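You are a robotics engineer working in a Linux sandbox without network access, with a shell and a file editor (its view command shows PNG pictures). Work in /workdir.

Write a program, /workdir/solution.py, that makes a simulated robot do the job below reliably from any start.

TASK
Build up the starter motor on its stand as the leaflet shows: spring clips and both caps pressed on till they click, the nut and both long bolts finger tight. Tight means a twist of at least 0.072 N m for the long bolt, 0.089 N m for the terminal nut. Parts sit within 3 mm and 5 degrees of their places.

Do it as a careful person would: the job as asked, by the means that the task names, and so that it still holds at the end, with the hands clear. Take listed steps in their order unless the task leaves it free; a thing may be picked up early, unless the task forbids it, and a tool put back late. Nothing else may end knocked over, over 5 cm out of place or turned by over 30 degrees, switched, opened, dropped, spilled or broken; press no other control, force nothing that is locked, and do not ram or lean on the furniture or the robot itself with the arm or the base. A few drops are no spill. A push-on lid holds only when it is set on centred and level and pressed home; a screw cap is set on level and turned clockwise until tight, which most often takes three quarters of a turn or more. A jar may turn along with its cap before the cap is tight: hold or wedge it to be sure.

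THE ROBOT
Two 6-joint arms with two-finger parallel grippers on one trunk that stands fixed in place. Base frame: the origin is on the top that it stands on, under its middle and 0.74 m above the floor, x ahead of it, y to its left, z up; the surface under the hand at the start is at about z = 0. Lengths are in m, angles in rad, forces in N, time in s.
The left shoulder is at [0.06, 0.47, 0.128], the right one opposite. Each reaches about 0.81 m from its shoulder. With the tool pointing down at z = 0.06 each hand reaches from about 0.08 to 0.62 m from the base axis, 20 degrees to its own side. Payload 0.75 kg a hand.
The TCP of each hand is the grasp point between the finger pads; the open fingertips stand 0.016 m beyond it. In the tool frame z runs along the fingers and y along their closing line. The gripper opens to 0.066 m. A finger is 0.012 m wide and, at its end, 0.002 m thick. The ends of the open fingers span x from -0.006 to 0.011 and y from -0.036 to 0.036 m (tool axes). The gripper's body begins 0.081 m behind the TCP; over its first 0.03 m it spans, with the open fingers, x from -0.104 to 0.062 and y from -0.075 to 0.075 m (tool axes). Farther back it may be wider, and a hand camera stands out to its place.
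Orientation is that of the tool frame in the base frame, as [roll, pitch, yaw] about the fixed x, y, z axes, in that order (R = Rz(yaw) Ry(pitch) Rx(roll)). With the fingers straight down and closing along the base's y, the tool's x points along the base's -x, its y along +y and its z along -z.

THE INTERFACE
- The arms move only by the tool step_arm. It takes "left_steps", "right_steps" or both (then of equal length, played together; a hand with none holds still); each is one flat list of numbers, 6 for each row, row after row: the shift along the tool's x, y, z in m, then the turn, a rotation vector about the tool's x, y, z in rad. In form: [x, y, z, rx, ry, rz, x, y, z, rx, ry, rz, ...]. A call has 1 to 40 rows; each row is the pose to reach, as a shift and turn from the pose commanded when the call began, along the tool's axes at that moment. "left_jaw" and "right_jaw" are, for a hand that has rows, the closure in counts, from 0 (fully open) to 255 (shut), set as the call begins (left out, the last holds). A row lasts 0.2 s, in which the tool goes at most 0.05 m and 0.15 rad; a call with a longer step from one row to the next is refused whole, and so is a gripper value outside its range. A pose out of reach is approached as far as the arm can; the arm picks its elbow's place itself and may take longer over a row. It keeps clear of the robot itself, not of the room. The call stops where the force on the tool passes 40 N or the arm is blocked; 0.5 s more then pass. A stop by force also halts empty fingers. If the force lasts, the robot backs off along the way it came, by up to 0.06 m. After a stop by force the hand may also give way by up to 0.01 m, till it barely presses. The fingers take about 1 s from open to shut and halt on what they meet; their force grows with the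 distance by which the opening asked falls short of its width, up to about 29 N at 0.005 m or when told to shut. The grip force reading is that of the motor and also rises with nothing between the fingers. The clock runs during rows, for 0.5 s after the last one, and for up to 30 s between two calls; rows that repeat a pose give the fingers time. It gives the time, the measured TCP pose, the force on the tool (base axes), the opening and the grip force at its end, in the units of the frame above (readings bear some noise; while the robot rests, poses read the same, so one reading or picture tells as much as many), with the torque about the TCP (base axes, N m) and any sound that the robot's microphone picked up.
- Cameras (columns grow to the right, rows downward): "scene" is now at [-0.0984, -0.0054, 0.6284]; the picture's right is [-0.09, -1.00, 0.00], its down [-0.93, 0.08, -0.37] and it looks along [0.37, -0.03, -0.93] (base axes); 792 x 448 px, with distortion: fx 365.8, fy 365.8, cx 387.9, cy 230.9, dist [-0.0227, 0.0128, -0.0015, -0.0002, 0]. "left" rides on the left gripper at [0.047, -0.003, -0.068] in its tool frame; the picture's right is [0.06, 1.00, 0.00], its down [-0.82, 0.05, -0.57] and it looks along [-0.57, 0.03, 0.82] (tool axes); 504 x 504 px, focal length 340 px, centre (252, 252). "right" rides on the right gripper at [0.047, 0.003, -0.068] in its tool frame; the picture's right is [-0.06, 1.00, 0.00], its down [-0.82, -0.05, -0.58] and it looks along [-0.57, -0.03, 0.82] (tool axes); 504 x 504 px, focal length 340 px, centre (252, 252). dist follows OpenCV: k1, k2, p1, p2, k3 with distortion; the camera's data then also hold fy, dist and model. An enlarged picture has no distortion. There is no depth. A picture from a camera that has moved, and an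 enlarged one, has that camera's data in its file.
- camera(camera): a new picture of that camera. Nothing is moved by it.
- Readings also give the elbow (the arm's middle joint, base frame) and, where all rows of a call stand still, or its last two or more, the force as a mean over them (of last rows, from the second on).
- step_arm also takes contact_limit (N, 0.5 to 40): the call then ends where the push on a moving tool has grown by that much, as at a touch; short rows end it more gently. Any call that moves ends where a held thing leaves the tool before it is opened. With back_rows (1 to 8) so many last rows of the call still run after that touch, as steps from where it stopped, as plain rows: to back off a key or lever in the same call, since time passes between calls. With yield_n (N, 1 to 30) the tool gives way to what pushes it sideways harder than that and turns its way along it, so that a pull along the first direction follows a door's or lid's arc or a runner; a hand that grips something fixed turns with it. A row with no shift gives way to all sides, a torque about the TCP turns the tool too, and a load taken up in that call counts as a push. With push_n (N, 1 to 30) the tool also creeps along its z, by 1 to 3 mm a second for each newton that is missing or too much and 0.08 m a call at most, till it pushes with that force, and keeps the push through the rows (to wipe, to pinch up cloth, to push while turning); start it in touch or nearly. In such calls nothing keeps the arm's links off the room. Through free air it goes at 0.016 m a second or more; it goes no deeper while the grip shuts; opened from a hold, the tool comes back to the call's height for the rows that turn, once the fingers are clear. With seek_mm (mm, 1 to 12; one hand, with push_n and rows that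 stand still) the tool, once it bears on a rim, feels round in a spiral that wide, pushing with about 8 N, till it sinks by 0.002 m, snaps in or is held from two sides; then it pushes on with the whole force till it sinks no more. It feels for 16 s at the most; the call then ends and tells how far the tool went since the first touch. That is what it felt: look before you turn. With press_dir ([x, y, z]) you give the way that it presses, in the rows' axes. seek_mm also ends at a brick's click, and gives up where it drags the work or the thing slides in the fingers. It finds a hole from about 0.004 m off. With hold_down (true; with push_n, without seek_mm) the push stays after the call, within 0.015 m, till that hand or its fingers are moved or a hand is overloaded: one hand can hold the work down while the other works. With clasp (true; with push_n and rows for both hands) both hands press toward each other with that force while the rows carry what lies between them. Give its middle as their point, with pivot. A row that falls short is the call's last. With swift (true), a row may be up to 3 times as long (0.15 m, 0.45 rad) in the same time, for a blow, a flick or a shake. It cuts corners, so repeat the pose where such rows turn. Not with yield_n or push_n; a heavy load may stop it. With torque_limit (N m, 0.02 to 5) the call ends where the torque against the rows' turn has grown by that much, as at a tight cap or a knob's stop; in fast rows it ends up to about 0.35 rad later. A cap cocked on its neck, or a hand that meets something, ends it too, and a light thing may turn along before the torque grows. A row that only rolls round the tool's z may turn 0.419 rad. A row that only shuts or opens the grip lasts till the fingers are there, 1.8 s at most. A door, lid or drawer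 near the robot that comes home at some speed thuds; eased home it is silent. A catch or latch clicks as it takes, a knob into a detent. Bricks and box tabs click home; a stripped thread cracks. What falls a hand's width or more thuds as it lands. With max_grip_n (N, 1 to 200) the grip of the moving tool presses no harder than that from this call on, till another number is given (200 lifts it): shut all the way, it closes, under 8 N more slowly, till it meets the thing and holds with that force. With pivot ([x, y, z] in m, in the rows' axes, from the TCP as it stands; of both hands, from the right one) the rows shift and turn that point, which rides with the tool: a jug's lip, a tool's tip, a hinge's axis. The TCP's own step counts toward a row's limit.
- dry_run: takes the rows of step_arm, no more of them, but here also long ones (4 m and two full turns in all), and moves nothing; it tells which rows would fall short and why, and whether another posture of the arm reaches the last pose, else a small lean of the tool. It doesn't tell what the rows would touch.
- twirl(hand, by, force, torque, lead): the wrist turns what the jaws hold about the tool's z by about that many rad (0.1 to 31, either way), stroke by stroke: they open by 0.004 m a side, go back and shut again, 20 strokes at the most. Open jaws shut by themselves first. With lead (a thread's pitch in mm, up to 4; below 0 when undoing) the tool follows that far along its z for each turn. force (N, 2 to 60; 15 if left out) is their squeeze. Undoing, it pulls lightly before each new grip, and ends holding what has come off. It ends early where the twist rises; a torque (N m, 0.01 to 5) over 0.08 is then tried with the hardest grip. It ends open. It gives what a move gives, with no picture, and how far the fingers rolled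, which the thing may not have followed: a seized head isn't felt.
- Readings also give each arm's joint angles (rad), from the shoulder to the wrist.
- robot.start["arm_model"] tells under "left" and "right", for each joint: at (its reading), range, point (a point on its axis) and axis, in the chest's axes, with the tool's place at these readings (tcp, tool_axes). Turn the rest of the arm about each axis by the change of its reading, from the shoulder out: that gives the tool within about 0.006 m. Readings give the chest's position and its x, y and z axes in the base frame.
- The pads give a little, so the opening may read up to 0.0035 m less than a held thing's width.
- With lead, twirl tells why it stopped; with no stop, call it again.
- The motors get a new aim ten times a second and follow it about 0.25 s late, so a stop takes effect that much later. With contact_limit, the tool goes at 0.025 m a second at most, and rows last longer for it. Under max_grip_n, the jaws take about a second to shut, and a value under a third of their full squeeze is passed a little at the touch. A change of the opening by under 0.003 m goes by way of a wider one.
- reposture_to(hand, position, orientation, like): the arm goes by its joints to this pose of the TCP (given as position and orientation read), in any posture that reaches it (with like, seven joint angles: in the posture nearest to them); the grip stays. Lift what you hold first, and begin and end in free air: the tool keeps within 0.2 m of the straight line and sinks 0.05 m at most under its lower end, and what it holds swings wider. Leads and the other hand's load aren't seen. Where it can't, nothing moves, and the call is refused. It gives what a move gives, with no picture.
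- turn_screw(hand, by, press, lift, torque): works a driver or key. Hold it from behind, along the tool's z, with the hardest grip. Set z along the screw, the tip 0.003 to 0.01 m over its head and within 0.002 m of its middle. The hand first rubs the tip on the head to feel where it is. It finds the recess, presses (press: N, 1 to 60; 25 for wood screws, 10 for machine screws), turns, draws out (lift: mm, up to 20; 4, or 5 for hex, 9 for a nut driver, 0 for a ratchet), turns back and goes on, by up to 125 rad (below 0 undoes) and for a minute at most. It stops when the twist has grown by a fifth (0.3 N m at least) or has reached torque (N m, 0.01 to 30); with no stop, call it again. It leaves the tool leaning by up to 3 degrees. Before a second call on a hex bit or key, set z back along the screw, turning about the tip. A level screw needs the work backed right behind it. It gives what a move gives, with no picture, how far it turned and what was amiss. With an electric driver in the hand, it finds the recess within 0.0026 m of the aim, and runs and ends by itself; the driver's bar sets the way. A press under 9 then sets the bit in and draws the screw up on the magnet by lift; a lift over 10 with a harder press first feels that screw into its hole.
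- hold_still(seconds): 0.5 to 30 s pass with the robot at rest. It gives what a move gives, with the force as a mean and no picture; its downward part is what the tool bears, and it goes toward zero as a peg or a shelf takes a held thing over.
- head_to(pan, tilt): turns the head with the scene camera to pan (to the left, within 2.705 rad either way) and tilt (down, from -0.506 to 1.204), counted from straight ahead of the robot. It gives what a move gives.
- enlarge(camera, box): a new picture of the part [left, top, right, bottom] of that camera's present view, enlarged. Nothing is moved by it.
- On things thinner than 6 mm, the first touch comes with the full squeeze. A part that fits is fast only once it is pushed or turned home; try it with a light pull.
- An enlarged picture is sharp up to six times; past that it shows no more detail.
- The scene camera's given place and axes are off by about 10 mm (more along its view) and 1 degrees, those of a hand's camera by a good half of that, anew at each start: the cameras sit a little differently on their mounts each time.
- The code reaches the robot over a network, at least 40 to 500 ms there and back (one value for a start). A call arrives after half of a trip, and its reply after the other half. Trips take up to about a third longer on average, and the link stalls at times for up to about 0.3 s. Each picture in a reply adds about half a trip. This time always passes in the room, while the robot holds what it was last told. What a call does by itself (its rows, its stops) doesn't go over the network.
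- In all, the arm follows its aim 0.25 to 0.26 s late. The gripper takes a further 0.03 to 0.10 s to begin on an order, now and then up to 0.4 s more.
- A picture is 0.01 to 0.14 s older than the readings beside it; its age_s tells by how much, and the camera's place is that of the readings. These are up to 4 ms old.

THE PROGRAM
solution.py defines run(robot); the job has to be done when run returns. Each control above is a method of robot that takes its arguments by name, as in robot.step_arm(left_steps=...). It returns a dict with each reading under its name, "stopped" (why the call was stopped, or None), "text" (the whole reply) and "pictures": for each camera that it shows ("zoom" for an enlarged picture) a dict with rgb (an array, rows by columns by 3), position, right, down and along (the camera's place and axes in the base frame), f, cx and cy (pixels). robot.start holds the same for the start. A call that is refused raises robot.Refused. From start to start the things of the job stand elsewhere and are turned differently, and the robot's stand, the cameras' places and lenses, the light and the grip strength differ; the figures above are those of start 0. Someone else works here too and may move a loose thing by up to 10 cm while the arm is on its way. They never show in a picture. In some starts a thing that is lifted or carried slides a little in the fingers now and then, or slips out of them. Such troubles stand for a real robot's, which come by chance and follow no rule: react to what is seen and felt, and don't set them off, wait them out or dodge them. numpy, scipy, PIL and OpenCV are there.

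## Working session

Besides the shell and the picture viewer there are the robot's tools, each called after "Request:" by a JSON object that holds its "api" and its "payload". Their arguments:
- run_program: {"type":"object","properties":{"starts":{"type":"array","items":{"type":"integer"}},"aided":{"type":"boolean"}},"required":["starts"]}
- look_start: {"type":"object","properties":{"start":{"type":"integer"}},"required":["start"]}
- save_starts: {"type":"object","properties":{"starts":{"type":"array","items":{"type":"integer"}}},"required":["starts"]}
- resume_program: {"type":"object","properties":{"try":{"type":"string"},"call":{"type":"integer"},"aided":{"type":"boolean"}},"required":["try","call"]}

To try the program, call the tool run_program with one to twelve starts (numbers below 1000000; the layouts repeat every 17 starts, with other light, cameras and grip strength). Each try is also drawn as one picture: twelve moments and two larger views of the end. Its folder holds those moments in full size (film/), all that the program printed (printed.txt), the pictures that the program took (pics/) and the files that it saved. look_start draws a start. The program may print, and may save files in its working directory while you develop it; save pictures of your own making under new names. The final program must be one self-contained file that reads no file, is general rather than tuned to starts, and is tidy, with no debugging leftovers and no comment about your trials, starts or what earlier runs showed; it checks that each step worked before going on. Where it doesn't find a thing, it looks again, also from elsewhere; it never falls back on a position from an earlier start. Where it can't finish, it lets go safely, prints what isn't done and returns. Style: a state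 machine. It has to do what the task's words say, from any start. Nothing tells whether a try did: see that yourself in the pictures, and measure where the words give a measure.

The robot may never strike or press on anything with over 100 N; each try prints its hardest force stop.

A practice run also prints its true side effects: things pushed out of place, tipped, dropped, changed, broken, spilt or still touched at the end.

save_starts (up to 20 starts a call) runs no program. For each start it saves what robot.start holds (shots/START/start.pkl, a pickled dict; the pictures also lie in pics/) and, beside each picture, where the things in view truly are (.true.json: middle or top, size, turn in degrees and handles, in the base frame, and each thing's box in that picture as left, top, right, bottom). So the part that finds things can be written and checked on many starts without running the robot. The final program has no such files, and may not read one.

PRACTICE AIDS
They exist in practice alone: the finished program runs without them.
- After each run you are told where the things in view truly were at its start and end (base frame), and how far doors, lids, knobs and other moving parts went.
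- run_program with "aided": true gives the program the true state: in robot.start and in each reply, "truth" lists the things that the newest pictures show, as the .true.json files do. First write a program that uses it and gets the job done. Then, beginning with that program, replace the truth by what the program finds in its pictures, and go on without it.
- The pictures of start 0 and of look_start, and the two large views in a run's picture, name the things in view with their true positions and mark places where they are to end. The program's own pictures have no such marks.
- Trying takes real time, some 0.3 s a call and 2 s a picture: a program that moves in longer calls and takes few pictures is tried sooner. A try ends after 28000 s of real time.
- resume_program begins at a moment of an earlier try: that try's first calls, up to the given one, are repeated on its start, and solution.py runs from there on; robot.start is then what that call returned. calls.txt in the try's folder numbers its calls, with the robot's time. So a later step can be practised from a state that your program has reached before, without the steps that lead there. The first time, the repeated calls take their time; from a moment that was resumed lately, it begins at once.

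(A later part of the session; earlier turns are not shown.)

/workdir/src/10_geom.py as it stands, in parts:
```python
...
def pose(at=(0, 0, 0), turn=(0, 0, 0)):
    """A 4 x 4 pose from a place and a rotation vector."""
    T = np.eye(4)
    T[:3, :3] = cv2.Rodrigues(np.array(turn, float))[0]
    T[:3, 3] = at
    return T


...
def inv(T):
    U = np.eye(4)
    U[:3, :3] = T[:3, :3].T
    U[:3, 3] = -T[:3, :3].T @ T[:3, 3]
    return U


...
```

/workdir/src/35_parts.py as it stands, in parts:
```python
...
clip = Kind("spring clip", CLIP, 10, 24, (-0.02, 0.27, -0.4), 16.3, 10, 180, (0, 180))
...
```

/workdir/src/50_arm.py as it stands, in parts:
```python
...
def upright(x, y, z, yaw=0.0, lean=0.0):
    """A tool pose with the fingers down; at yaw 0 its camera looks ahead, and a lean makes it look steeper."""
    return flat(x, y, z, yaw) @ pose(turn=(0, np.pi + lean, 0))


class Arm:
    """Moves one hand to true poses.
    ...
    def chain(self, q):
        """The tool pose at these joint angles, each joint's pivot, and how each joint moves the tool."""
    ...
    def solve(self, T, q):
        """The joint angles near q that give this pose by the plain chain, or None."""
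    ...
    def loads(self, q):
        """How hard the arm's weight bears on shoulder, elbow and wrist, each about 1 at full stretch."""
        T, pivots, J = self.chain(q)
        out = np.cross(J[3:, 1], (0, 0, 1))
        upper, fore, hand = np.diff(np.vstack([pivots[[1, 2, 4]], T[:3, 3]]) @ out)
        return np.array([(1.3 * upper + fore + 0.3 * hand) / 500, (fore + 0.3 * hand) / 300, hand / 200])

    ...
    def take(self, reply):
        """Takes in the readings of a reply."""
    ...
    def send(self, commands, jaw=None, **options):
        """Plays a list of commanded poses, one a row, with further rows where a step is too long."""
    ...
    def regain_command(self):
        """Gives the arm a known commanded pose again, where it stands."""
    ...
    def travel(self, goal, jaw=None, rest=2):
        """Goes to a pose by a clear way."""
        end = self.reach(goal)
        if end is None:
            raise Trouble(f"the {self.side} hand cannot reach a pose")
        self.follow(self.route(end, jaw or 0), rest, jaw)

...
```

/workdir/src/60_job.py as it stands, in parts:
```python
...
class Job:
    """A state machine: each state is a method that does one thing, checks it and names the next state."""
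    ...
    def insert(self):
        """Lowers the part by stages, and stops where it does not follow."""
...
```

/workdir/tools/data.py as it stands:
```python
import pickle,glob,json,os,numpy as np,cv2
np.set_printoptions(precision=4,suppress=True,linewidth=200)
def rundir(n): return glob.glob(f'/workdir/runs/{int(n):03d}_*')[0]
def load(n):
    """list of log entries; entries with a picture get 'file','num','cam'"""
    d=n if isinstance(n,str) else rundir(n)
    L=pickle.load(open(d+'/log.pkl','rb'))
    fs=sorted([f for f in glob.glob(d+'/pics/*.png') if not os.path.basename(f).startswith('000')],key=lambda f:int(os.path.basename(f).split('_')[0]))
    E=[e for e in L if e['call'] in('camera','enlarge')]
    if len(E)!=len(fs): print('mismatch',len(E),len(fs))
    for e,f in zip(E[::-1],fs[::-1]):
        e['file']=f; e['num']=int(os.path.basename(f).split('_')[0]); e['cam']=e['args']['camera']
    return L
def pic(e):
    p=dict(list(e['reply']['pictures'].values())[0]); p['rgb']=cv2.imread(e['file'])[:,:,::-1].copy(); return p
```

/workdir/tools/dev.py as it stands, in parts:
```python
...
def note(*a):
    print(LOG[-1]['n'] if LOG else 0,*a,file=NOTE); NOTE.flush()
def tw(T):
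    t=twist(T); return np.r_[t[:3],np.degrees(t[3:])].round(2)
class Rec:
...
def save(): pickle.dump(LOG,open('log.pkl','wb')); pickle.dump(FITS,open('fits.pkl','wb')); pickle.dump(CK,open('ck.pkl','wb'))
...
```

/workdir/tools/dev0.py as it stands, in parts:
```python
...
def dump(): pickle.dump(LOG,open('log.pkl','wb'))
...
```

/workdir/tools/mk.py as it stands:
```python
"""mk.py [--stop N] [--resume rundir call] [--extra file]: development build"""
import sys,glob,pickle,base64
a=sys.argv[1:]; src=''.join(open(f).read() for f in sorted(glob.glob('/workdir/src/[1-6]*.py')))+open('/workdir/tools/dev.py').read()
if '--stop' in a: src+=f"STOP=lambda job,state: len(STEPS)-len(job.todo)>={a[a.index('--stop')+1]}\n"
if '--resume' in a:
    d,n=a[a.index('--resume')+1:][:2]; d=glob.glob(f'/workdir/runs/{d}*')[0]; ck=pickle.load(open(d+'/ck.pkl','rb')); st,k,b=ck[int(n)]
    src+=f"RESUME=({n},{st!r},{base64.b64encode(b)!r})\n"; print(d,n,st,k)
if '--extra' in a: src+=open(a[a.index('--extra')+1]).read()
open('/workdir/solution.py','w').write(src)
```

```bash
cd /workdir; cut -c1-210 runs/012_start0/note.txt
```

```text
0 [0s] PREPARE 
3 [4s] SURVEY 
6   survey []
6 [4s] CHOOSE drive pinion
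8     fingers fingers 0.95 110 [ 1.5 -4.5  6.1  0.7  0.3 -0.2] ± [0.1 0.1 0.2 0.2 0.2]
8     sight motor 0.7 963 [-4.2  9.5  0.9  0.5  1.8  3.5] ± [0.1 0.2 0.4 0.1 0.1]
10     sight motor 0.65 853 [ 0.7 -0.1 -0.8 -0.  -0.   0.1] ± [0.2 0.3 0.3 0.1 0.1]
12     sight motor 0.69 846 [-0.  -0.1  0.1  0.   0.1 -0. ] ± [0.1 0.1 0.4 0.1 0.1]
15     fingers fingers 0.86 110 [-0.  -0.   0.1  0.1  0.  -0.1] ± [0.1 0.1 0.2 0.2 0.2]
15     sight motor 0.68 858 [-0.  -0.2 -0.1 -0.   0.  -0. ] ± [0.2 0.2 0.4 0.1 0.1]
17     sight motor 0.7 660 [-0.1  0.1 -0.1  0.1 -0.  -0. ] ± [0.2 0.1 0.2 0.1 0.1]
17 [38s] APPROACH 
18   grip 13.5 every row is in reach
20     sight PINION 0.66 321 [-0.1 -0.  -0.2 -0.1 -0.   2.5] ± [0.4 0.7 2.7 0.4 0.4]
20   part [-0.1  0.  -0.  -0.  -0.  -0. ] [ 58.1 186.5  -0. ] -2 TRUE e pinion [ 57.5 186. ] z[0, 43] yaw -69.0 tilt 0
20 [43s] GRASP 
23   lowered [-1.   0.   0.5]
24   grasped 19.4
25   lifted [ 0.7 -2.2  3.1]
26     held PINION 0.63 250 [ 0.1 -0.3  0.  -0.1  0.1  0. ] ± [0.2 0.2 0.5 0.3 0.3]
26 [50s] BRING 
27 [53s] ALIGN 
28     held PINION 0.58 252 [-0.2  0.1  0.1  0.1  0.3  0. ] ± [0.2 0.2 0.4 0.3 0.3]
28     sight motor 0.65 486 [ 0.2  0.4  0.1  0.   0.  -0. ] ± [0.1 0.2 0.2 0.1 0.1]
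28   align [ 0.8 -1.4  2. ] [-0.5 -0.2 -0. ]
30     held PINION 0.59 252 [-0.   0.   0.   0.1  0.  -0. ] ± [0.2 0.2 0.4 0.3 0.3]
30     sight motor 0.65 491 [-0.2 -0.2  0.1 -0.   0.  -0. ] ± [0.1 0.2 0.2 0.1 0.1]
30   align [-0.3  0.1 -0.6] [-0.3  0.3  0.2]
31 [56s] INSERT 
32   entry [ 0.1  0.7 -2.3]
33   stage 41.1 [-0.8  0.6  1.3]
34   stage 34.3 [-1.1  1.4  0.5]
35   stage 27.4 [-0.2  0.5  1.9]
36   stage 20.6 [-0.3  0.3  0.8]
37   stage 13.7 [-0.2 -0.   0.5]
38   stage 6.9 [-0.   0.2  1. ]
39   stage 0.0 [-0.   0.2  0.4]
40   pushed 3 [-0.1  0.2  0.3] head pan, tilt: [0.0, 1.199]
41   pushed 6 [-1.  -0.7  0.5] head pan, tilt: [0.0, 1.199]
42 [69s] RELEASE 
45 [73s] VERIFY 
46     sight motor 0.67 511 [-0.   0.   0.2 -0.  -0.   0. ] ± [0.1 0.2 0.2 0.1 0.1]
46     sight PINION 0.69 289 [-0.2 -0.4 -0.  -0.2 -0.6 -0. ] ± [0.2 0.3 0.6 0.4 0.4]
46   verify felt [ 1.   0.8 -0.5 -0.  -0.   0.1] seen [ 0.7  0.5 -0.5 -0.3 -0.6  0.1] TRUE e pinion [-0.5  1. ] z[34, 77] yaw -84.0 tilt 0
46 [73s] CHOOSE centre plate
46 [73s] APPROACH 
47   grip 13.5 every row is in reach
49     sight PLATE 0.64 402 [-0.  -0.3  0.   0.   0.  -1.3] ± [1.2 0.1 4.3 0.3 0.4]
49   part [ 0.  -0.3  0.   0.   0.  -0. ] [150.6 274.4   0. ] -1 TRUE re plate [149.5 275. ] z[0, 19] yaw -79.0 tilt 0
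49 [79s] GRASP 
52   lowered [ 0.4 -0.3  0.4]
53   grasped 19.6
54   lifted [ 0.  -0.5 -1. ]
55     held PLATE 0.61 299 [-0.7 -0.1 -0.2  0.2  0.3 -0. ] ± [0.1 0.1 0.3 0.3 0.2]
55 [87s] BRING 
56 [91s] ALIGN 
57     held PLATE 0.61 300 [ 0.  -0.   0.1  0.2  0.  -0. ] ± [0.1 0.1 0.3 0.3 0.2]
57     sight motor 0.63 288 [ 0.1  0.   0.  -0.  -0.   0. ] ± [0.1 0.1 0.2 0.1 0.1]
57   align [-0.4 -0.5  0.4] [-0.6  0.3  0.2]
58 [92s] INSERT 
59   entry [ 0.2 -0.4  0.6]
60   stage 0.0 [ 0.1 -0.4 -0.1]
61   pushed 3 [ 0.1 -0.7 -0.1] head pan, tilt: [0.0, 1.199]
62   pushed 6 [-0.4  1.1  0.1] head pan, tilt: [0.0, 1.199]
63 [98s] RELEASE 
66 [102s] VERIFY 
67     sight motor 0.66 394 [-0.2  0.1 -0.  -0.   0.  -0. ] ± [0.1 0.2 0.2 0.1 0.1]
67     sight PLATE 0.6 371 [-0.4 -0.4 -0.3 -0.1  0.6 -0. ] ± [0.1 0.1 0.4 0.4 0.3]
67   verify felt [ 0.4 -1.1 -0.1 -0.2  0.   0.1] seen [-0.1 -0.9 -0.4  0.4  0.3  0.1] TRUE re plate [-0.5 -1. ] z[78, 97] yaw -153.0 tilt 0
67 [102s] CHOOSE field housing
67 [102s] APPROACH 
68   grip 13.5 every row is in reach
70     sight HOUSING 0.67 250 [ 0.5 -0.5 -0.1 -0.   0.  -0.8] ± [0.2 1.2 2.6 0.2 0.2]
70   part [ 0.4 -0.5 -0.  -0.   0.  -0. ] [-68.6 126.7  -0. ] -5 TRUE  housing [-69.5 127. ] z[0, 64] yaw -91.0 tilt 0
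70 [106s] GRASP 
73   lowered [-0.6  0.   0.7]
74   grasped 3.1
75   lifted [ 0.4 -2.9  6.5]
76     held HOUSING 0.6 161 [ 0.8  0.4 -1.1  0.4 -0.9 -0. ] ± [0.1 0.1 0.3 0.1 0.2]
76 [114s] BRING 
77 [116s] ALIGN 
78     held HOUSING 0.72 162 [ 0.4  0.3 -0.1  0.1 -0.5 -0.1] ± [0.1 0.1 0.3 0.1 0.1]
78     sight motor 0.63 365 [ 0.1  0.1  0.1  0.  -0.1  0. ] ± [0.1 0.2 0.3 0.1 0.1]
78   align [-0.7 -1.9 -0.1] [-0.5  0.5  0.3]
80     held HOUSING 0.72 161 [ 0.  0. -0.  0. -0.  0.] ± [0.1 0.1 0.3 0.1 0.1]
80     sight motor 0.62 368 [ 0.1 -0.1  0.2 -0.  -0.   0.1] ± [0.1 0.2 0.3 0.1 0.1]
80   align [ 1.1 -1.3 -2.2] [-0.4 -0.   0.3]
82     held HOUSING 0.71 161 [-0.1 -0.  -0.  -0.   0.1 -0. ] ± [0.1 0.1 0.3 0.1 0.1]
82     sight motor 0.61 370 [-0.2 -0.1  0.2 -0.   0.   0.1] ± [0.1 0.2 0.3 0.1 0.1]
82   align [ 1.6 -0.1  1.1] [-0.1 -0.2  0.1]
83 [121s] INSERT 
84   entry [-0.3  1.5 -1.3]
85   stage 10.7 [ 1.5 -0.1  4.5]
86   stage 5.3 [ 1.  -1.2  1.8]
87   stage 0.0 [-0.3 -1.3 -1.1]
88   pushed 3 [-0.6  0.4  0.4] head pan, tilt: [0.0, 1.199]
89   pushed 6 [-0.7 -0.5  0.7] head pan, tilt: [0.0, 1.199]
90 [128s] RELEASE 
93 [132s] VERIFY 
94     sight motor 0.61 292 [-0.1  0.6  0.1 -0.1 -0.2 -0.1] ± [0.1 0.2 0.4 0.1 0.1]
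94     sight HOUSING 0.69 243 [-0.1 -0.9  0.6 -0.3  0.2  0. ] ± [0.2 0.2 0.3 0.1 0.2]
94   verify felt [ 0.5  0.5 -0.7  0.2 -0.4 -0.4] seen [ 0.1 -0.3 -0.1  0.  -0.1 -0.4] TRUE  housing [-0.5  0. ] z[82, 146] yaw -103.0 tilt 0
94 [132s] CHOOSE armature
```

```bash
cd /workdir && cat > tools/servo.py <<'E'
import sys; sys.path.insert(0,'/workdir/tools')
from lib import *
class R: pass
def servo(run,side,start):
    L=load(run); r=R(); r.start=pickle.load(open(f'/workdir/shots/{start}/start.pkl','rb')); a=Arm(r,side,None); qc=a.q.copy(); out=[]
    for e in L[1:]:
        k=e['args']; rep=e['reply']
        if e['call']=='step_arm' and side+'_steps' in k:
            st=np.reshape(k[side+'_steps'],(-1,6)); C=a.command; q0=a.q.copy(); rows=[]
            for s in st:
                T=C@pose(s[:3]*1e3,s[3:]); qc=a.solve(T,qc); rows.append(qc)
            a.command=T; a.take(rep); _,_,J=a.chain(a.q); J[:3]/=1e3
            W=np.r_[rep.get(side+'_mean force',rep[side+'_ft_force']),rep[side+'_wrist_torque']]
            out.append(dict(n=e['n'],qc=qc,q=a.q.copy(),q0=q0,rows=np.array(rows),tau=-J.T@W,load=a.loads(a.q),J=J,W=W))
    return out,a
if __name__=='__main__':
    np.set_printoptions(precision=1,suppress=True,linewidth=200,formatter={'float':lambda x:f'{x:6.1f}'})
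    O,a=servo(sys.argv[1],sys.argv[2],int(sys.argv[3]))
    for o in O: print(o['n'],'move',np.clip(1e3*(o['q']-o['q0']),-99,99),'lead',1e3*(o['qc']-o['q']),'tau/K',1e3*o['tau']/a.STIFFNESS,round(o['load'][0],2))
E
python tools/servo.py runs/012_start0 left 0 | head -64
```

```text
2 move [  99.0  -99.0   99.0    0.2  -95.5   99.0] lead [   9.1   -9.3    3.6    4.2   -6.3    1.8] tau/K [  -1.2   -0.2   11.5    7.9   29.3    3.1] 0.36
7 move [  99.0   99.0  -99.0  -31.9   65.5  -99.0] lead [  -6.2   -0.3  -13.8   11.7    4.0   -6.8] tau/K [   1.8   -6.1  -19.2   -9.5  -77.3   -2.2] 1.01
9 move [  11.1  -99.0   99.0   30.7  -99.0   99.0] lead [  -4.6  -30.6   11.5   12.7  -11.1   -3.3] tau/K [   2.7   -0.5   13.0   -0.5   46.1    1.1] 0.65
11 move [ -99.0   99.0  -99.0   99.0   99.0   99.0] lead [  -6.2   -6.6   -7.6   12.9    1.8    2.9] tau/K [ -23.6   -7.9  -21.9   34.1  -92.1    6.3] 1.06
13 move [  24.0   36.2  -39.2  -99.0   99.0  -99.0] lead [  -2.1  -11.0    2.1    9.1   -3.5   -9.0] tau/K [   4.1   -7.1  -20.9   -7.3  -86.7   -0.0] 1.06
14 move [   3.8    2.1   -3.3  -37.5   23.8  -99.0] lead [  -2.8   -8.7    0.6    9.9    0.1   -8.8] tau/K [   7.2   -5.9  -18.3   -9.3  -78.5   -1.9] 1.06
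16 move [  99.0  -39.0   99.0    4.5  -99.0   99.0] lead [  -2.7  -40.6    5.2   11.2   -6.6   -6.6] tau/K [   0.0    2.2   19.9    8.0   90.2   -0.2] 1.05
19 move [ -99.0  -99.0   99.0   96.0  -99.0  -99.0] lead [   1.3  -24.9    4.4   11.3   -3.4   -2.0] tau/K [  -3.6   -0.1   15.3   -7.9   52.8    1.0] 0.71
21 move [  -0.5   39.8   49.4   -0.4  -90.4    3.1] lead [   2.8    6.7    0.8   12.2   -5.1    1.6] tau/K [  -3.7    5.3    5.8    3.2   -4.4    9.5] 0.72
22 move [  -0.5   26.5    4.0    0.3  -23.6    5.6] lead [   5.2    4.7    5.2   11.4   -8.4   -1.0] tau/K [   7.0    6.1    6.9   17.3   -3.7    2.7] 0.73
23 move [   3.7   13.1    2.7    0.0  -10.8   -0.6] lead [   3.0   -1.3   10.6   11.8  -13.4   -6.7] tau/K [   2.9    5.7    4.2   -3.3   -9.4   -4.5] 0.73
24 move [  -0.2    0.4    1.1    0.1   -2.4   -1.3] lead [   0.4  -13.4    1.6    7.6   -2.1   -2.0] tau/K [   6.2    1.5    6.5   -4.9   13.7   -2.3] 0.73
25 move [   2.1  -56.3  -34.4   -2.2   95.7   -0.0] lead [   2.5  -30.7   -9.5   10.5    1.8   -3.6] tau/K [   6.4  -10.7   -8.4    2.2   14.3   -6.5] 0.72
27 move [  99.0   99.0  -99.0   -4.3   99.0   83.0] lead [   0.7   -5.9   -6.5   12.0    1.7   -2.6] tau/K [   1.2    3.7    3.1    7.5   -4.9    2.7] 1.08
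29 move [   1.4    0.1    1.9   -6.3   -8.8   -1.3] lead [  -0.5  -49.2   -9.1   10.3   -4.3   -5.6] tau/K [  10.1  -12.8   -8.3    7.1    4.0   -4.6] 1.08
31 move [  -0.2  -11.4   16.0    6.8  -15.9    0.8] lead [  -3.3  -41.6   -4.8   11.1    1.6   -5.7] tau/K [  -0.1   -0.0   21.0   -4.6   99.9   -3.5] 1.07
32 move [   0.2    3.8   -3.6   -2.0    0.8    0.4] lead [  -4.9   -1.9   -6.7   13.3   -2.7   -6.0] tau/K [   5.5    0.1   -4.4    1.3  -29.1   -0.8] 1.08
33 move [  -2.4   11.0   20.5    1.2  -26.5   -3.3] lead [  -3.5   -6.0   -1.9   12.0    0.0   -2.6] tau/K [   2.6    6.6    8.5   10.5   11.8   -3.1] 1.08
34 move [  -0.2    5.0   12.4    0.0  -19.4   -0.7] lead [   2.3   -6.7    2.1   11.9   -1.1    1.8] tau/K [   5.1    6.8    8.2   13.1   10.0    1.9] 1.08
35 move [   1.3    2.6   23.5    0.1  -25.1   -1.4] lead [   0.9   -4.6   -5.7   11.6    3.7    3.4] tau/K [  11.2    6.6    8.5   29.7   12.1    6.7] 1.08
36 move [   0.1    4.8   11.9   -0.9  -15.7    1.9] lead [   0.8   -4.2   -2.6   12.3   -0.7    1.7] tau/K [  10.7    7.3    8.3   26.8    8.7    5.7] 1.08
37 move [  -0.2    4.3   15.5    0.1  -19.7   -0.7] lead [   1.0   -2.9   -3.7   12.1   -0.7    2.6] tau/K [  -3.7    5.8    7.2    1.5    8.7    3.8] 1.08
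38 move [  -0.1    8.6   10.9    1.3  -17.6    4.1] lead [   1.1   -5.4   -1.0   10.6   -2.7   -1.3] tau/K [  -9.5    3.3    2.8   -4.7   -1.6    4.0] 1.08
39 move [  -0.2    6.9   10.1    0.2  -16.1    1.3] lead [   1.3   -5.9    1.9   10.3   -6.0   -2.4] tau/K [   3.5   10.1    9.4    5.4    3.7    1.9] 1.09
40 move [   1.0   -1.9    2.7   -2.1   -2.8    1.4] lead [   0.3  -39.8    3.0   12.8   -3.6   -7.4] tau/K [   9.1    1.9   21.2   -4.4   90.2   -2.0] 1.08
41 move [  -3.4   -3.0    5.7    2.0   -3.7   -2.0] lead [  -1.7  -31.3    1.1   11.2   -0.2   -5.5] tau/K [  -1.9    7.1   23.8  -10.6   84.4    0.5] 1.08
43 move [  -0.1   -0.3    0.5    0.0   -0.2   -0.1] lead [   0.6  -24.6   -2.2    7.7   -2.8   -2.9] tau/K [  -5.2    0.4    6.4   -7.4   22.1   -0.0] 1.08
44 move [  -1.2   -1.5    0.4   -0.0    2.1   -1.1] lead [  -0.2  -21.3   -5.2    8.1   -2.2   -2.4] tau/K [  -7.9   -7.0  -12.9  -14.7  -31.7   -4.9] 1.08
45 move [   0.6  -30.2  -70.7   -2.6   99.0    2.8] lead [  -2.0  -41.4   -9.0   10.8    3.1   -6.9] tau/K [   1.4  -11.3   -7.8    5.2    8.9    5.8] 1.08
48 move [ -99.0  -99.0   99.0   10.6  -99.0   99.0] lead [  -0.3    2.7   12.4    9.1  -11.7   -1.0] tau/K [  -5.7    5.6    6.9   -7.6   -0.0    1.8] 0.73
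50 move [   0.7   53.3   53.4    1.1  -99.0   -0.2] lead [   5.1    4.1    5.1    3.6   -4.4    0.1] tau/K [   1.4    5.9    6.9    0.7   -0.2   -2.0] 0.74
51 move [  -1.0   17.7    8.6    0.7  -26.3   -2.3] lead [   8.0    4.3    6.1    0.8   -2.9    3.5] tau/K [   1.1    6.0    7.3    3.9    0.8    1.7] 0.74
52 move [   7.0   10.6    5.0   -7.1   -8.8    8.8] lead [   2.4    2.5    6.4    6.1   -6.1   -2.8] tau/K [   3.9    6.5    8.0   -8.5    3.0   -8.3] 0.74
53 move [   1.2   -0.1    0.7   -1.7    4.2    2.2] lead [  -0.5  -12.7   -1.8    8.0   -5.2   -4.7] tau/K [  -1.7   -0.4    6.0   -3.8   16.9   -0.8] 0.74
54 move [  -3.7  -67.7  -35.0    4.6   88.6   -4.7] lead [  -1.8  -22.3  -12.5   10.3    6.8   -7.7] tau/K [  -6.4  -10.2   -8.3    1.7   11.0    2.8] 0.73
56 move [  99.0   99.0  -99.0  -10.2   99.0  -99.0] lead [   3.1  -10.4    8.9    9.8   -7.7   -5.0] tau/K [   1.5    5.5    4.4   -1.0   -5.1   -4.7] 1.08
58 move [  -1.5   -0.5   19.9    4.1  -19.4   -2.6] lead [  -1.9  -43.1    1.1   14.7   -3.0   -2.4] tau/K [   2.1    0.2   19.2    4.9   89.0    0.4] 1.08
59 move [   1.0   -0.7    1.2    3.1   -5.6    4.3] lead [  -2.9  -44.6    6.2   14.6   -9.3   -0.7] tau/K [   1.9   -0.1   16.0    7.4   72.5    1.9] 1.08
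60 move [  -1.0   -1.7   20.8    1.9  -26.1   -2.2] lead [  -1.9   -5.5    0.3   13.8   -3.3   -4.4] tau/K [  11.7   17.9   21.5   29.1   34.7    2.4] 1.07
61 move [  -0.4    2.1   -3.8    0.1    5.6    2.8] lead [  -1.5   -2.0   -9.0   13.6    4.3   -2.0] tau/K [   8.0   -6.0  -18.2   27.3  -60.4    7.7] 1.08
62 move [  -0.4    2.9   -4.1    0.9   -3.8   -0.6] lead [  -1.1    0.6   -1.0   12.9   -5.5   -6.5] tau/K [  -4.1    4.0   -7.9    3.7  -55.3   -1.7] 1.08
64 move [   0.0    0.0    0.0    0.0    0.0    0.0] lead [   0.7  -27.5    0.3   11.1   -4.0   -2.7] tau/K [  -0.9   -0.2    9.6   -4.2   44.2   -3.4] 1.08
65 move [   0.2   -0.2   -0.1    0.0    0.2    0.2] lead [   0.4  -25.7   -3.2   10.0   -0.5   -3.3] tau/K [   7.1   -3.8   -2.0   21.8    4.3    5.8] 1.08
66 move [   2.4  -23.3  -90.3   -1.6   99.0    2.3] lead [  -1.8  -40.9   -5.4   11.6   -1.3   -5.6] tau/K [   2.3  -11.1   -7.2    1.8   11.6   -5.6] 1.07
69 move [  -7.5  -99.0   99.0    1.3  -99.0   99.0] lead [  -1.2  -29.7    0.8   14.6   -1.6   -1.4] tau/K [  -2.7   -0.4   14.1   -8.7   49.8    0.0] 0.71
71 move [  -1.3   32.8   49.9    2.0  -88.8   -4.9] lead [  -0.3    3.7   -2.5   14.2   -2.6   -2.6] tau/K [   3.1    5.8    6.2    9.0   -5.4    1.8] 0.71
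72 move [  -0.7   25.4    3.8    0.8  -20.1    6.2] lead [   4.6   -1.2    4.4   12.6   -8.7   -4.4] tau/K [   1.2    3.2    1.3    7.7  -14.7    5.7] 0.72
73 move [   2.6    4.3   12.3   -5.4  -20.6    1.6] lead [   3.6   -1.9    2.8    9.7   -4.3   -7.7] tau/K [   8.1    5.6    7.5    3.4    2.0   -6.4] 0.72
74 move [   0.7   -0.1    0.5   -1.0   -0.2    3.2] lead [   0.9  -15.1   -1.9   12.0   -0.7   -8.0] tau/K [   6.7    1.4    6.0   -2.5   19.9   -1.4] 0.72
75 move [   0.9  -36.3  -45.5   -1.0   99.0   -4.2] lead [  -3.0  -41.8  -13.5   19.8    3.1   -9.9] tau/K [  -0.1  -16.3  -13.7   24.9   16.7   -1.0] 0.71
77 move [ -71.3   99.0  -99.0   15.1   99.0  -99.0] lead [  -2.0   -9.1  -18.0   18.7    3.6   -5.8] tau/K [  -9.6  -15.8  -27.7   18.9  -81.1   -5.4] 1.08
79 move [  -1.1    0.0    3.9    7.9   -3.4   -1.9] lead [  -4.1  -55.6    4.2   20.3  -10.6   -0.2] tau/K [   5.4   -5.6   17.0   25.6  109.5   -0.0] 1.08
81 move [  -0.7    1.0   13.1    4.2  -17.1    2.6] lead [  -4.9  -58.7    2.5   18.2   -7.4   -0.1] tau/K [  12.6   -7.4   17.8   42.8  119.5    0.7] 1.08
83 move [  -0.2   -2.2   -6.2   -6.5   -0.1    2.6] lead [  -5.1  -59.5   -7.2   12.3  -10.8   -1.8] tau/K [ -13.7  -20.7  -12.6   -6.3   10.5    3.9] 1.08
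84 move [  -1.7   -2.8    9.0    7.1   -8.9   -1.0] lead [  -3.8  -58.0    6.0   15.6   -5.2   -7.4] tau/K [  12.5  -10.0   10.9   45.2  103.2   -3.6] 1.08
85 move [   5.1   10.7   22.8   -4.8  -17.7   -0.9] lead [  -0.5  -17.7    5.8   13.4   -6.8   -7.5] tau/K [   8.6   -2.7   -3.2   38.5   -8.5   -1.5] 1.09
86 move [  -4.0   -5.7   18.7    4.0  -15.6   -4.8] lead [  -4.3  -60.9    3.6   14.1   -8.5   -2.9] tau/K [   1.5   -6.8   18.2   19.3  117.3   -5.0] 1.08
87 move [  -0.1   -5.8   16.8   -4.5  -17.5    4.1] lead [  -4.1  -53.8    2.8   13.5   -8.1   -0.2] tau/K [  -0.1   -5.3   17.5    3.1  105.6    1.3] 1.08
88 move [  -0.7    3.7   -0.9    2.2   -5.8    2.0] lead [  -3.5   -2.1   -6.9    5.6   -3.0   -2.1] tau/K [ -11.7    8.7    2.0  -23.8  -30.8   -7.2] 1.08
89 move [   3.4    1.0   -1.4   -7.3    3.4   -6.2] lead [  -6.8    2.4   -1.6    2.3    2.1   -2.9] tau/K [ -21.0   12.8    9.1  -48.6   -4.1   -1.5] 1.08
91 move [   0.4   -0.3    0.4    0.0   -0.2    0.4] lead [  -0.4  -33.5   -0.6   13.6   -2.4   -4.6] tau/K [   5.5   -7.3   -1.8   36.4   22.4    3.3] 1.08
92 move [  -0.1    0.6   -2.5    0.8    4.1   -1.9] lead [  -0.1  -33.0    0.6   12.2   -5.3   -1.6] tau/K [  -3.5   -9.0   -6.6    7.8    6.7    0.5] 1.08
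93 move [   0.2    3.9  -99.0    4.0   99.0   -0.4] lead [  -0.4  -11.9    7.3    9.0   -9.2    1.7] tau/K [  -3.3   -6.4  -19.2   11.3  -81.0    2.7] 1.08
```

```bash
cd /workdir && cat > /tmp/t.py <<'E'
import sys; sys.path.insert(0,'/workdir/tools')
from servo import *
from scipy.optimize import least_squares
np.set_printoptions(precision=2,suppress=True,linewidth=200)
O,a=servo('runs/012_start0','left',0)
O=[o for o in O if o['n'] not in (40,41,60,61,62,88,89,87) and not 75<=o['n']<=93]
for o in O:
    o['C']=a.chain(o['qc'])[0]
    r=np.vstack([o['q0']+(o['qc']-o['q']),o['rows']]); d=np.diff(r,axis=0); s=np.zeros(6)
    for x in d: s=np.where(np.abs(x)>0.004,np.sign(x),s)
    mv=o['q']-o['q0']; o['s']=np.where((np.abs(mv)>0.004)&(np.sign(mv)==s)|(np.abs(mv)>0.05),s,0)
C0=a.rest_pose
def res(p,show=False):
    E=C0@pose(p[:3],p[3:6]/1e3)@inv(C0); R=[]
    for o in O:
        qc=a.solve(E@o['C'],o['qc']); lead=1e3*(qc-o['q']); g=o['load']
        f=p[6:12]+np.array([0,p[12]*g[0],p[13]*g[1],0,0,0]); d=np.array([0,p[14]+p[15]*g[0],p[16]*g[1],0,p[17]*g[2],0])
        r=(lead-d-f*o['s'])*(o['s']!=0); R.append(r)
        if show: print(o['n'],o['s'].astype(int),lead.round(1),r.round(1))
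    return np.r_[np.ravel(R),p[:6]*0.02,p[14:]*0.02]
p0=np.r_[np.zeros(6),1.7,6,5.5,2.6,3.8,2.5,13,0,6,-24,0,0]
print('before',np.std(res(p0)[:-10].reshape(-1,6),0))
s=least_squares(res,p0,loss='soft_l1',diff_step=None,x_scale=1,jac='3-point') if 0 else None
p=p0.copy()
for it in range(6):
    r=res(p); J=np.array([(res(p+d*0.5)-r)/0.5 for d in np.eye(len(p))]).T; w=1/np.sqrt(1+(r/1.0)**2); p=p-np.linalg.lstsq(J*w[:,None],r*w,rcond=None)[0]
print(p); print('after',np.std(res(p,True)[:-10].reshape(-1,6),0)); print(tw(C0),tw(C0@pose(p[:3],p[3:6]/1e3)))
E
python /tmp/t.py
```

```text
before [2.18 3.42 4.42 5.37 3.8  2.51]
[  0.85   0.95  -3.06   2.79 -11.53   1.53   1.31   7.49   4.9    0.49   2.98   2.65   9.43  -0.13   4.61 -32.97  -3.03  -8.67]
2 [ 1 -1  1  0 -1  1] [ 13.5 -17.6   1.2  -1.9  -5.9   3.3] [12.2  0.3 -0.6 -0.  -2.9  0.7]
7 [ 1  1 -1 -1  1 -1] [ -1.   -7.2 -12.7   1.1   4.3  -5.2] [-2.3  4.6 -5.   1.6  0.4 -2.6]
9 [ 1 -1  1  1 -1  1] [  1.2 -37.4  11.8  -0.1 -10.1   2.9] [-0.1 -7.  10.2 -0.6 -4.4  0.2]
11 [-1  1 -1  1  1  1] [ -1.6 -13.8  -7.5   2.6   2.2   4.1] [-0.3 -0.9  0.3  2.1  0.6  1.5]
13 [ 0  1 -1 -1  1 -1] [  2.5 -18.2   2.5  -1.2  -3.   -8. ] [ 0.  -5.3 10.2 -0.7 -6.3 -5.3]
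14 [ 0  0  0 -1  1 -1] [  1.8 -15.9   1.1  -0.4   0.6  -7.8] [ 0.   0.   0.   0.1 -2.9 -5.1]
16 [ 1 -1  1  1 -1  1] [  1.2 -47.2   7.2   0.1  -6.4  -3.7] [-0.1  0.3  5.5 -0.4 -3.4 -6.4]
19 [-1 -1  1  1 -1 -1] [  2.  -33.5   3.    2.6  -2.4   0.9] [ 3.3 -0.4  0.9  2.1  0.5  3.6]
21 [ 0  1  1  0 -1  0] [ 2.7 -2.1 -0.5  2.9 -4.   4.9] [ 0.   2.7 -2.7  0.  -1.1  0. ]
22 [ 0  1  0  0 -1  0] [ 4.8 -4.1  3.9  1.9 -7.3  2.4] [ 0.   0.9  0.   0.  -4.5  0. ]
23 [ 0  1  0  0 -1  0] [  2.5 -10.1   9.3   2.2 -12.2  -3.2] [ 0.  -5.   0.   0.  -9.5 -0. ]
24 [0 0 0 0 0 0] [  0.  -22.2   0.3  -1.9  -1.    1.4] [ 0. -0.  0. -0. -0.  0.]
25 [ 0 -1 -1  0  1  0] [  2.9 -39.4 -10.8   1.5   2.9  -0.6] [ 0.  -6.1 -3.4  0.  -0.4 -0. ]
27 [ 1  1  1 -1 -1  1] [  3.5 -13.1  -5.3   1.7   1.9  -0.3] [ 2.2  0.2 -7.1  2.2  4.5 -3. ]
29 [ 0  0  0 -1 -1  0] [  2.7 -56.3  -8.   -0.1  -4.1  -3.3] [ 0.  -0.  -0.   0.3 -1.3 -0. ]
31 [ 0 -1  1  1 -1  0] [ -0.2 -48.8  -3.8   0.7   1.8  -3.4] [-0.  -0.3 -5.6  0.2  4.6 -0. ]
32 [0 0 0 0 0 0] [-2.2 -9.1 -5.6  2.9 -2.5 -3.7] [-0.  0. -0.  0. -0. -0.]
33 [ 0  1  1  0 -1  0] [ -1.1 -13.2  -0.8   1.7   0.1  -0.2] [-0.   0.1 -2.6  0.   2.9 -0. ]
34 [ 0  1  1  0 -1  0] [  4.6 -13.9   3.3   1.4  -1.1   4.3] [ 0.  -0.5  1.5  0.   1.7  0. ]
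35 [ 0  0  1  0 -1  0] [  3.1 -11.8  -4.5   1.1   3.8   5.9] [ 0.   0.  -6.3  0.   6.6  0. ]
36 [ 0  0  1  0 -1  0] [  2.8 -11.4  -1.3   1.8  -0.6   4.4] [ 0.   0.  -3.2  0.   2.2  0. ]
37 [ 0  0  1  0 -1  0] [  2.9 -10.1  -2.5   1.5  -0.7   5.3] [ 0.   0.  -4.3  0.   2.1  0. ]
38 [ 0  1  1  0 -1  0] [  2.9 -12.6   0.3   0.   -2.7   1.5] [ 0.   0.8 -1.5  0.   0.1  0. ]
39 [ 0  1  1  0 -1  0] [  2.9 -13.1   3.2  -0.3  -5.9   0.4] [ 0.   0.3  1.3 -0.  -3.2  0. ]
43 [0 0 0 0 0 0] [  2.3 -31.8  -1.   -3.   -2.7  -0.1] [ 0. -0.  0. -0. -0. -0.]
44 [0 0 0 0 0 0] [  1.6 -28.6  -4.   -2.6  -2.1   0.4] [ 0.  0. -0. -0. -0.  0.]
45 [ 0 -1 -1  0  1  0] [  0.8 -48.6  -8.    0.4   3.3  -4.5] [ 0.  -0.1 -0.3  0.   0.1 -0. ]
48 [-1  1  1  0 -1  1] [-1.3 -6.6  8.7  4.5 -9.9 -1.2] [-0.  -1.5  6.5  0.  -7.1 -3.9]
50 [ 0  1  1  0 -1  0] [ 3.7 -5.5  1.5 -1.4 -2.4  0.2] [ 0.  -0.2 -0.8 -0.   0.4  0. ]
51 [ 0  1  0  0 -1  0] [ 6.5 -5.3  2.5 -4.3 -1.   3.7] [ 0.   0.1  0.  -0.   1.8  0. ]
52 [ 1  1  0 -1 -1  1] [ 0.9 -7.1  2.8  0.9 -4.1 -2.6] [-0.4 -1.7  0.   1.4 -1.4 -5.2]
53 [0 0 0 0 1 0] [ -2.  -22.3  -5.4   2.9  -3.2  -4.5] [-0.  -0.  -0.   0.  -6.5 -0. ]
54 [ 0 -1 -1  0  1  0] [ -2.8 -31.7 -16.1   5.7   8.5  -7.9] [-0.   2.1 -8.8  0.   5.4 -0. ]
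56 [ 1  1  1 -1 -1 -1] [  5.4 -17.6  10.1  -0.6  -7.6  -2.5] [ 4.1 -4.3  8.3 -0.1 -4.9  0.2]
58 [ 0  0  1  1 -1  0] [  0.7 -50.3   2.2   4.2  -2.9   0.2] [ 0.  -0.   0.4  3.7 -0.2  0. ]
59 [ 0  0  0  0 -1  1] [ -0.4 -51.8   7.3   4.1  -9.2   1.9] [-0.  -0.   0.   0.  -6.4 -0.8]
64 [0 0 0 0 0 0] [  3.  -34.7   1.5   0.6  -3.9  -0.1] [ 0. -0.  0.  0. -0. -0.]
65 [0 0 0 0 0 0] [  2.7 -32.9  -2.   -0.5  -0.4  -0.7] [ 0. -0.  0. -0. -0. -0.]
66 [ 0 -1 -1  0  1  0] [  1.5 -48.1  -4.4   1.2  -1.1  -3.3] [ 0.   0.4  3.3  0.  -4.3 -0. ]
69 [ 0 -1  1  0 -1  1] [  1.4 -37.    1.3   3.5  -0.9   3.7] [ 0.  -4.2 -0.7  0.   1.9  1.1]
71 [ 0  1  1  0 -1  0] [ 1.2 -3.6 -1.9  2.6 -2.   2.8] [ 0.   1.  -4.   0.   0.8  0. ]
72 [ 0  1  0  0 -1  1] [ 5.9 -8.5  5.1  0.9 -8.1  1.1] [ 0.  -3.6  0.   0.  -5.4 -1.5]
73 [ 0  0  1 -1 -1  0] [ 4.7 -9.3  3.5 -2.1 -3.7 -2.1] [ 0.   0.   1.3 -1.7 -0.9 -0. ]
74 [0 0 0 0 0 0] [  2.2 -22.4  -1.2   0.2  -0.1  -2.5] [ 0. -0.  0.  0. -0. -0.]
after [2.02 2.2  3.89 0.87 3.46 1.89]
[ 300.2   470.2   325.8     0.14 -179.6    -0.14] [299.37 471.14 328.87  -0.01 179.74  -0.11]
```

```bash
cd /workdir
cat > /tmp/x.py <<'E'
def run(robot):
    r=Rec(robot); job=Job(r); h=job.hands['left']
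    h.regain_command(); h.travel(upright(185,5,230,-1.3)); h.regain_command()
    az=np.arctan2(5-470,185-60); t=np.array([-np.sin(az),np.cos(az),0]); rad=np.array([np.cos(az),np.sin(az),0]); z=np.array([0,0,1.])
    D=[]
    def go(tag,d=np.zeros(3),roll=0,rows=2):
        T=pose(d)@h.command@pose(turn=(0,0,roll)); h.send([T]*rows); D.append((tag,d,roll,T,h.q.copy(),h.chain(h.q)[0],h.solve(T,h.q),h.reply['left_ft_force'],h.reply['left_joint angles']))
    go('pre',8*t); go('hold',rows=6)
    for k in range(10): go('t',0.5*t)
    for k in range(14): go('t',-0.5*t)
    for s in (-2,-2,-2,-5,-5,-20,20,5,2,2): go('T',s*t)
    for k in range(8): go('roll',roll=0.004)
    for k in range(3): go('Roll',roll=0.03)
    go('pre',-35*z); go('hold',rows=6)
    for k in range(12): go('z',-0.5*z)
    for s in (-2,-2,-2,-5,-5): go('Z',s*z)
    for k in range(3): go('Roll',roll=0.03)
    pickle.dump(D,open('D.pkl','wb')); save()
E
python tools/mk.py --extra /tmp/x.py
```

```text
(no output)
```

Request:
{"api": "run_program", "payload": {"starts": [0]}}

```text
start 0: the program ran to its end; ended at 76 s after 72 calls; force stops 0; side effects: none; picture: runs/013_start0/film.png
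truly, at the start (base frame, m): drive pinion middle [0.243, 0.191, 0.022], turned -69.0 degrees; round centre plate middle [0.335, 0.28, 0.01], turned -79.0 degrees; field housing middle [0.116, 0.132, 0.032], turned -91.0 degrees; small armature middle [0.26, -0.253, 0.093], turned -90.0 degrees; strapped brush holder middle [0.167, 0.291, 0.008], turned -85.0 degrees; thrust collar middle [0.022, 0.072, 0.004], turned -88.0 degrees; eared end cover middle [0.035, 0.256, 0.023], turned -110.0 degrees; copper brush middle [0.143, -0.151, 0.008], turned -113.0 degrees; copper brush middle [0.138, -0.26, 0.008], turned -110.0 degrees; copper brush middle [0.075, -0.157, 0.008], turned -90.0 degrees; copper brush middle [0.133, -0.201, 0.008], turned -96.0 degrees; spring clip middle [0.076, -0.092, 0.012], turned -66.0 degrees; spring clip middle [0.182, -0.267, 0.012], turned -106.0 degrees; spring clip middle [0.058, -0.285, 0.012], turned -76.0 degrees; spring clip middle [0.174, -0.393, 0.012], turned -103.0 degrees; long bolt middle [0.26, -0.31, 0.063], turned -90.0 degrees
truly, at the end (base frame, m): drive pinion middle [0.243, 0.191, 0.022], turned -69.0 degrees; round centre plate middle [0.335, 0.28, 0.01], turned -79.0 degrees; field housing middle [0.116, 0.132, 0.032], turned -91.0 degrees; small armature middle [0.26, -0.253, 0.093], turned -90.0 degrees; strapped brush holder middle [0.167, 0.291, 0.008], turned -85.0 degrees; thrust collar middle [0.022, 0.072, 0.004], turned -88.0 degrees; eared end cover middle [0.035, 0.256, 0.023], turned -110.0 degrees; copper brush middle [0.143, -0.151, 0.008], turned -113.0 degrees; copper brush middle [0.138, -0.26, 0.008], turned -110.0 degrees; copper brush middle [0.075, -0.157, 0.008], turned -90.0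 degrees; copper brush middle [0.133, -0.201, 0.008], turned -96.0 degrees; spring clip middle [0.076, -0.092, 0.012], turned -66.0 degrees; spring clip middle [0.182, -0.267, 0.012], turned -106.0 degrees; spring clip middle [0.058, -0.285, 0.012], turned -76.0 degrees; spring clip middle [0.174, -0.393, 0.012], turned -103.0 degrees; long bolt middle [0.26, -0.31, 0.063], turned -90.0 degrees
```

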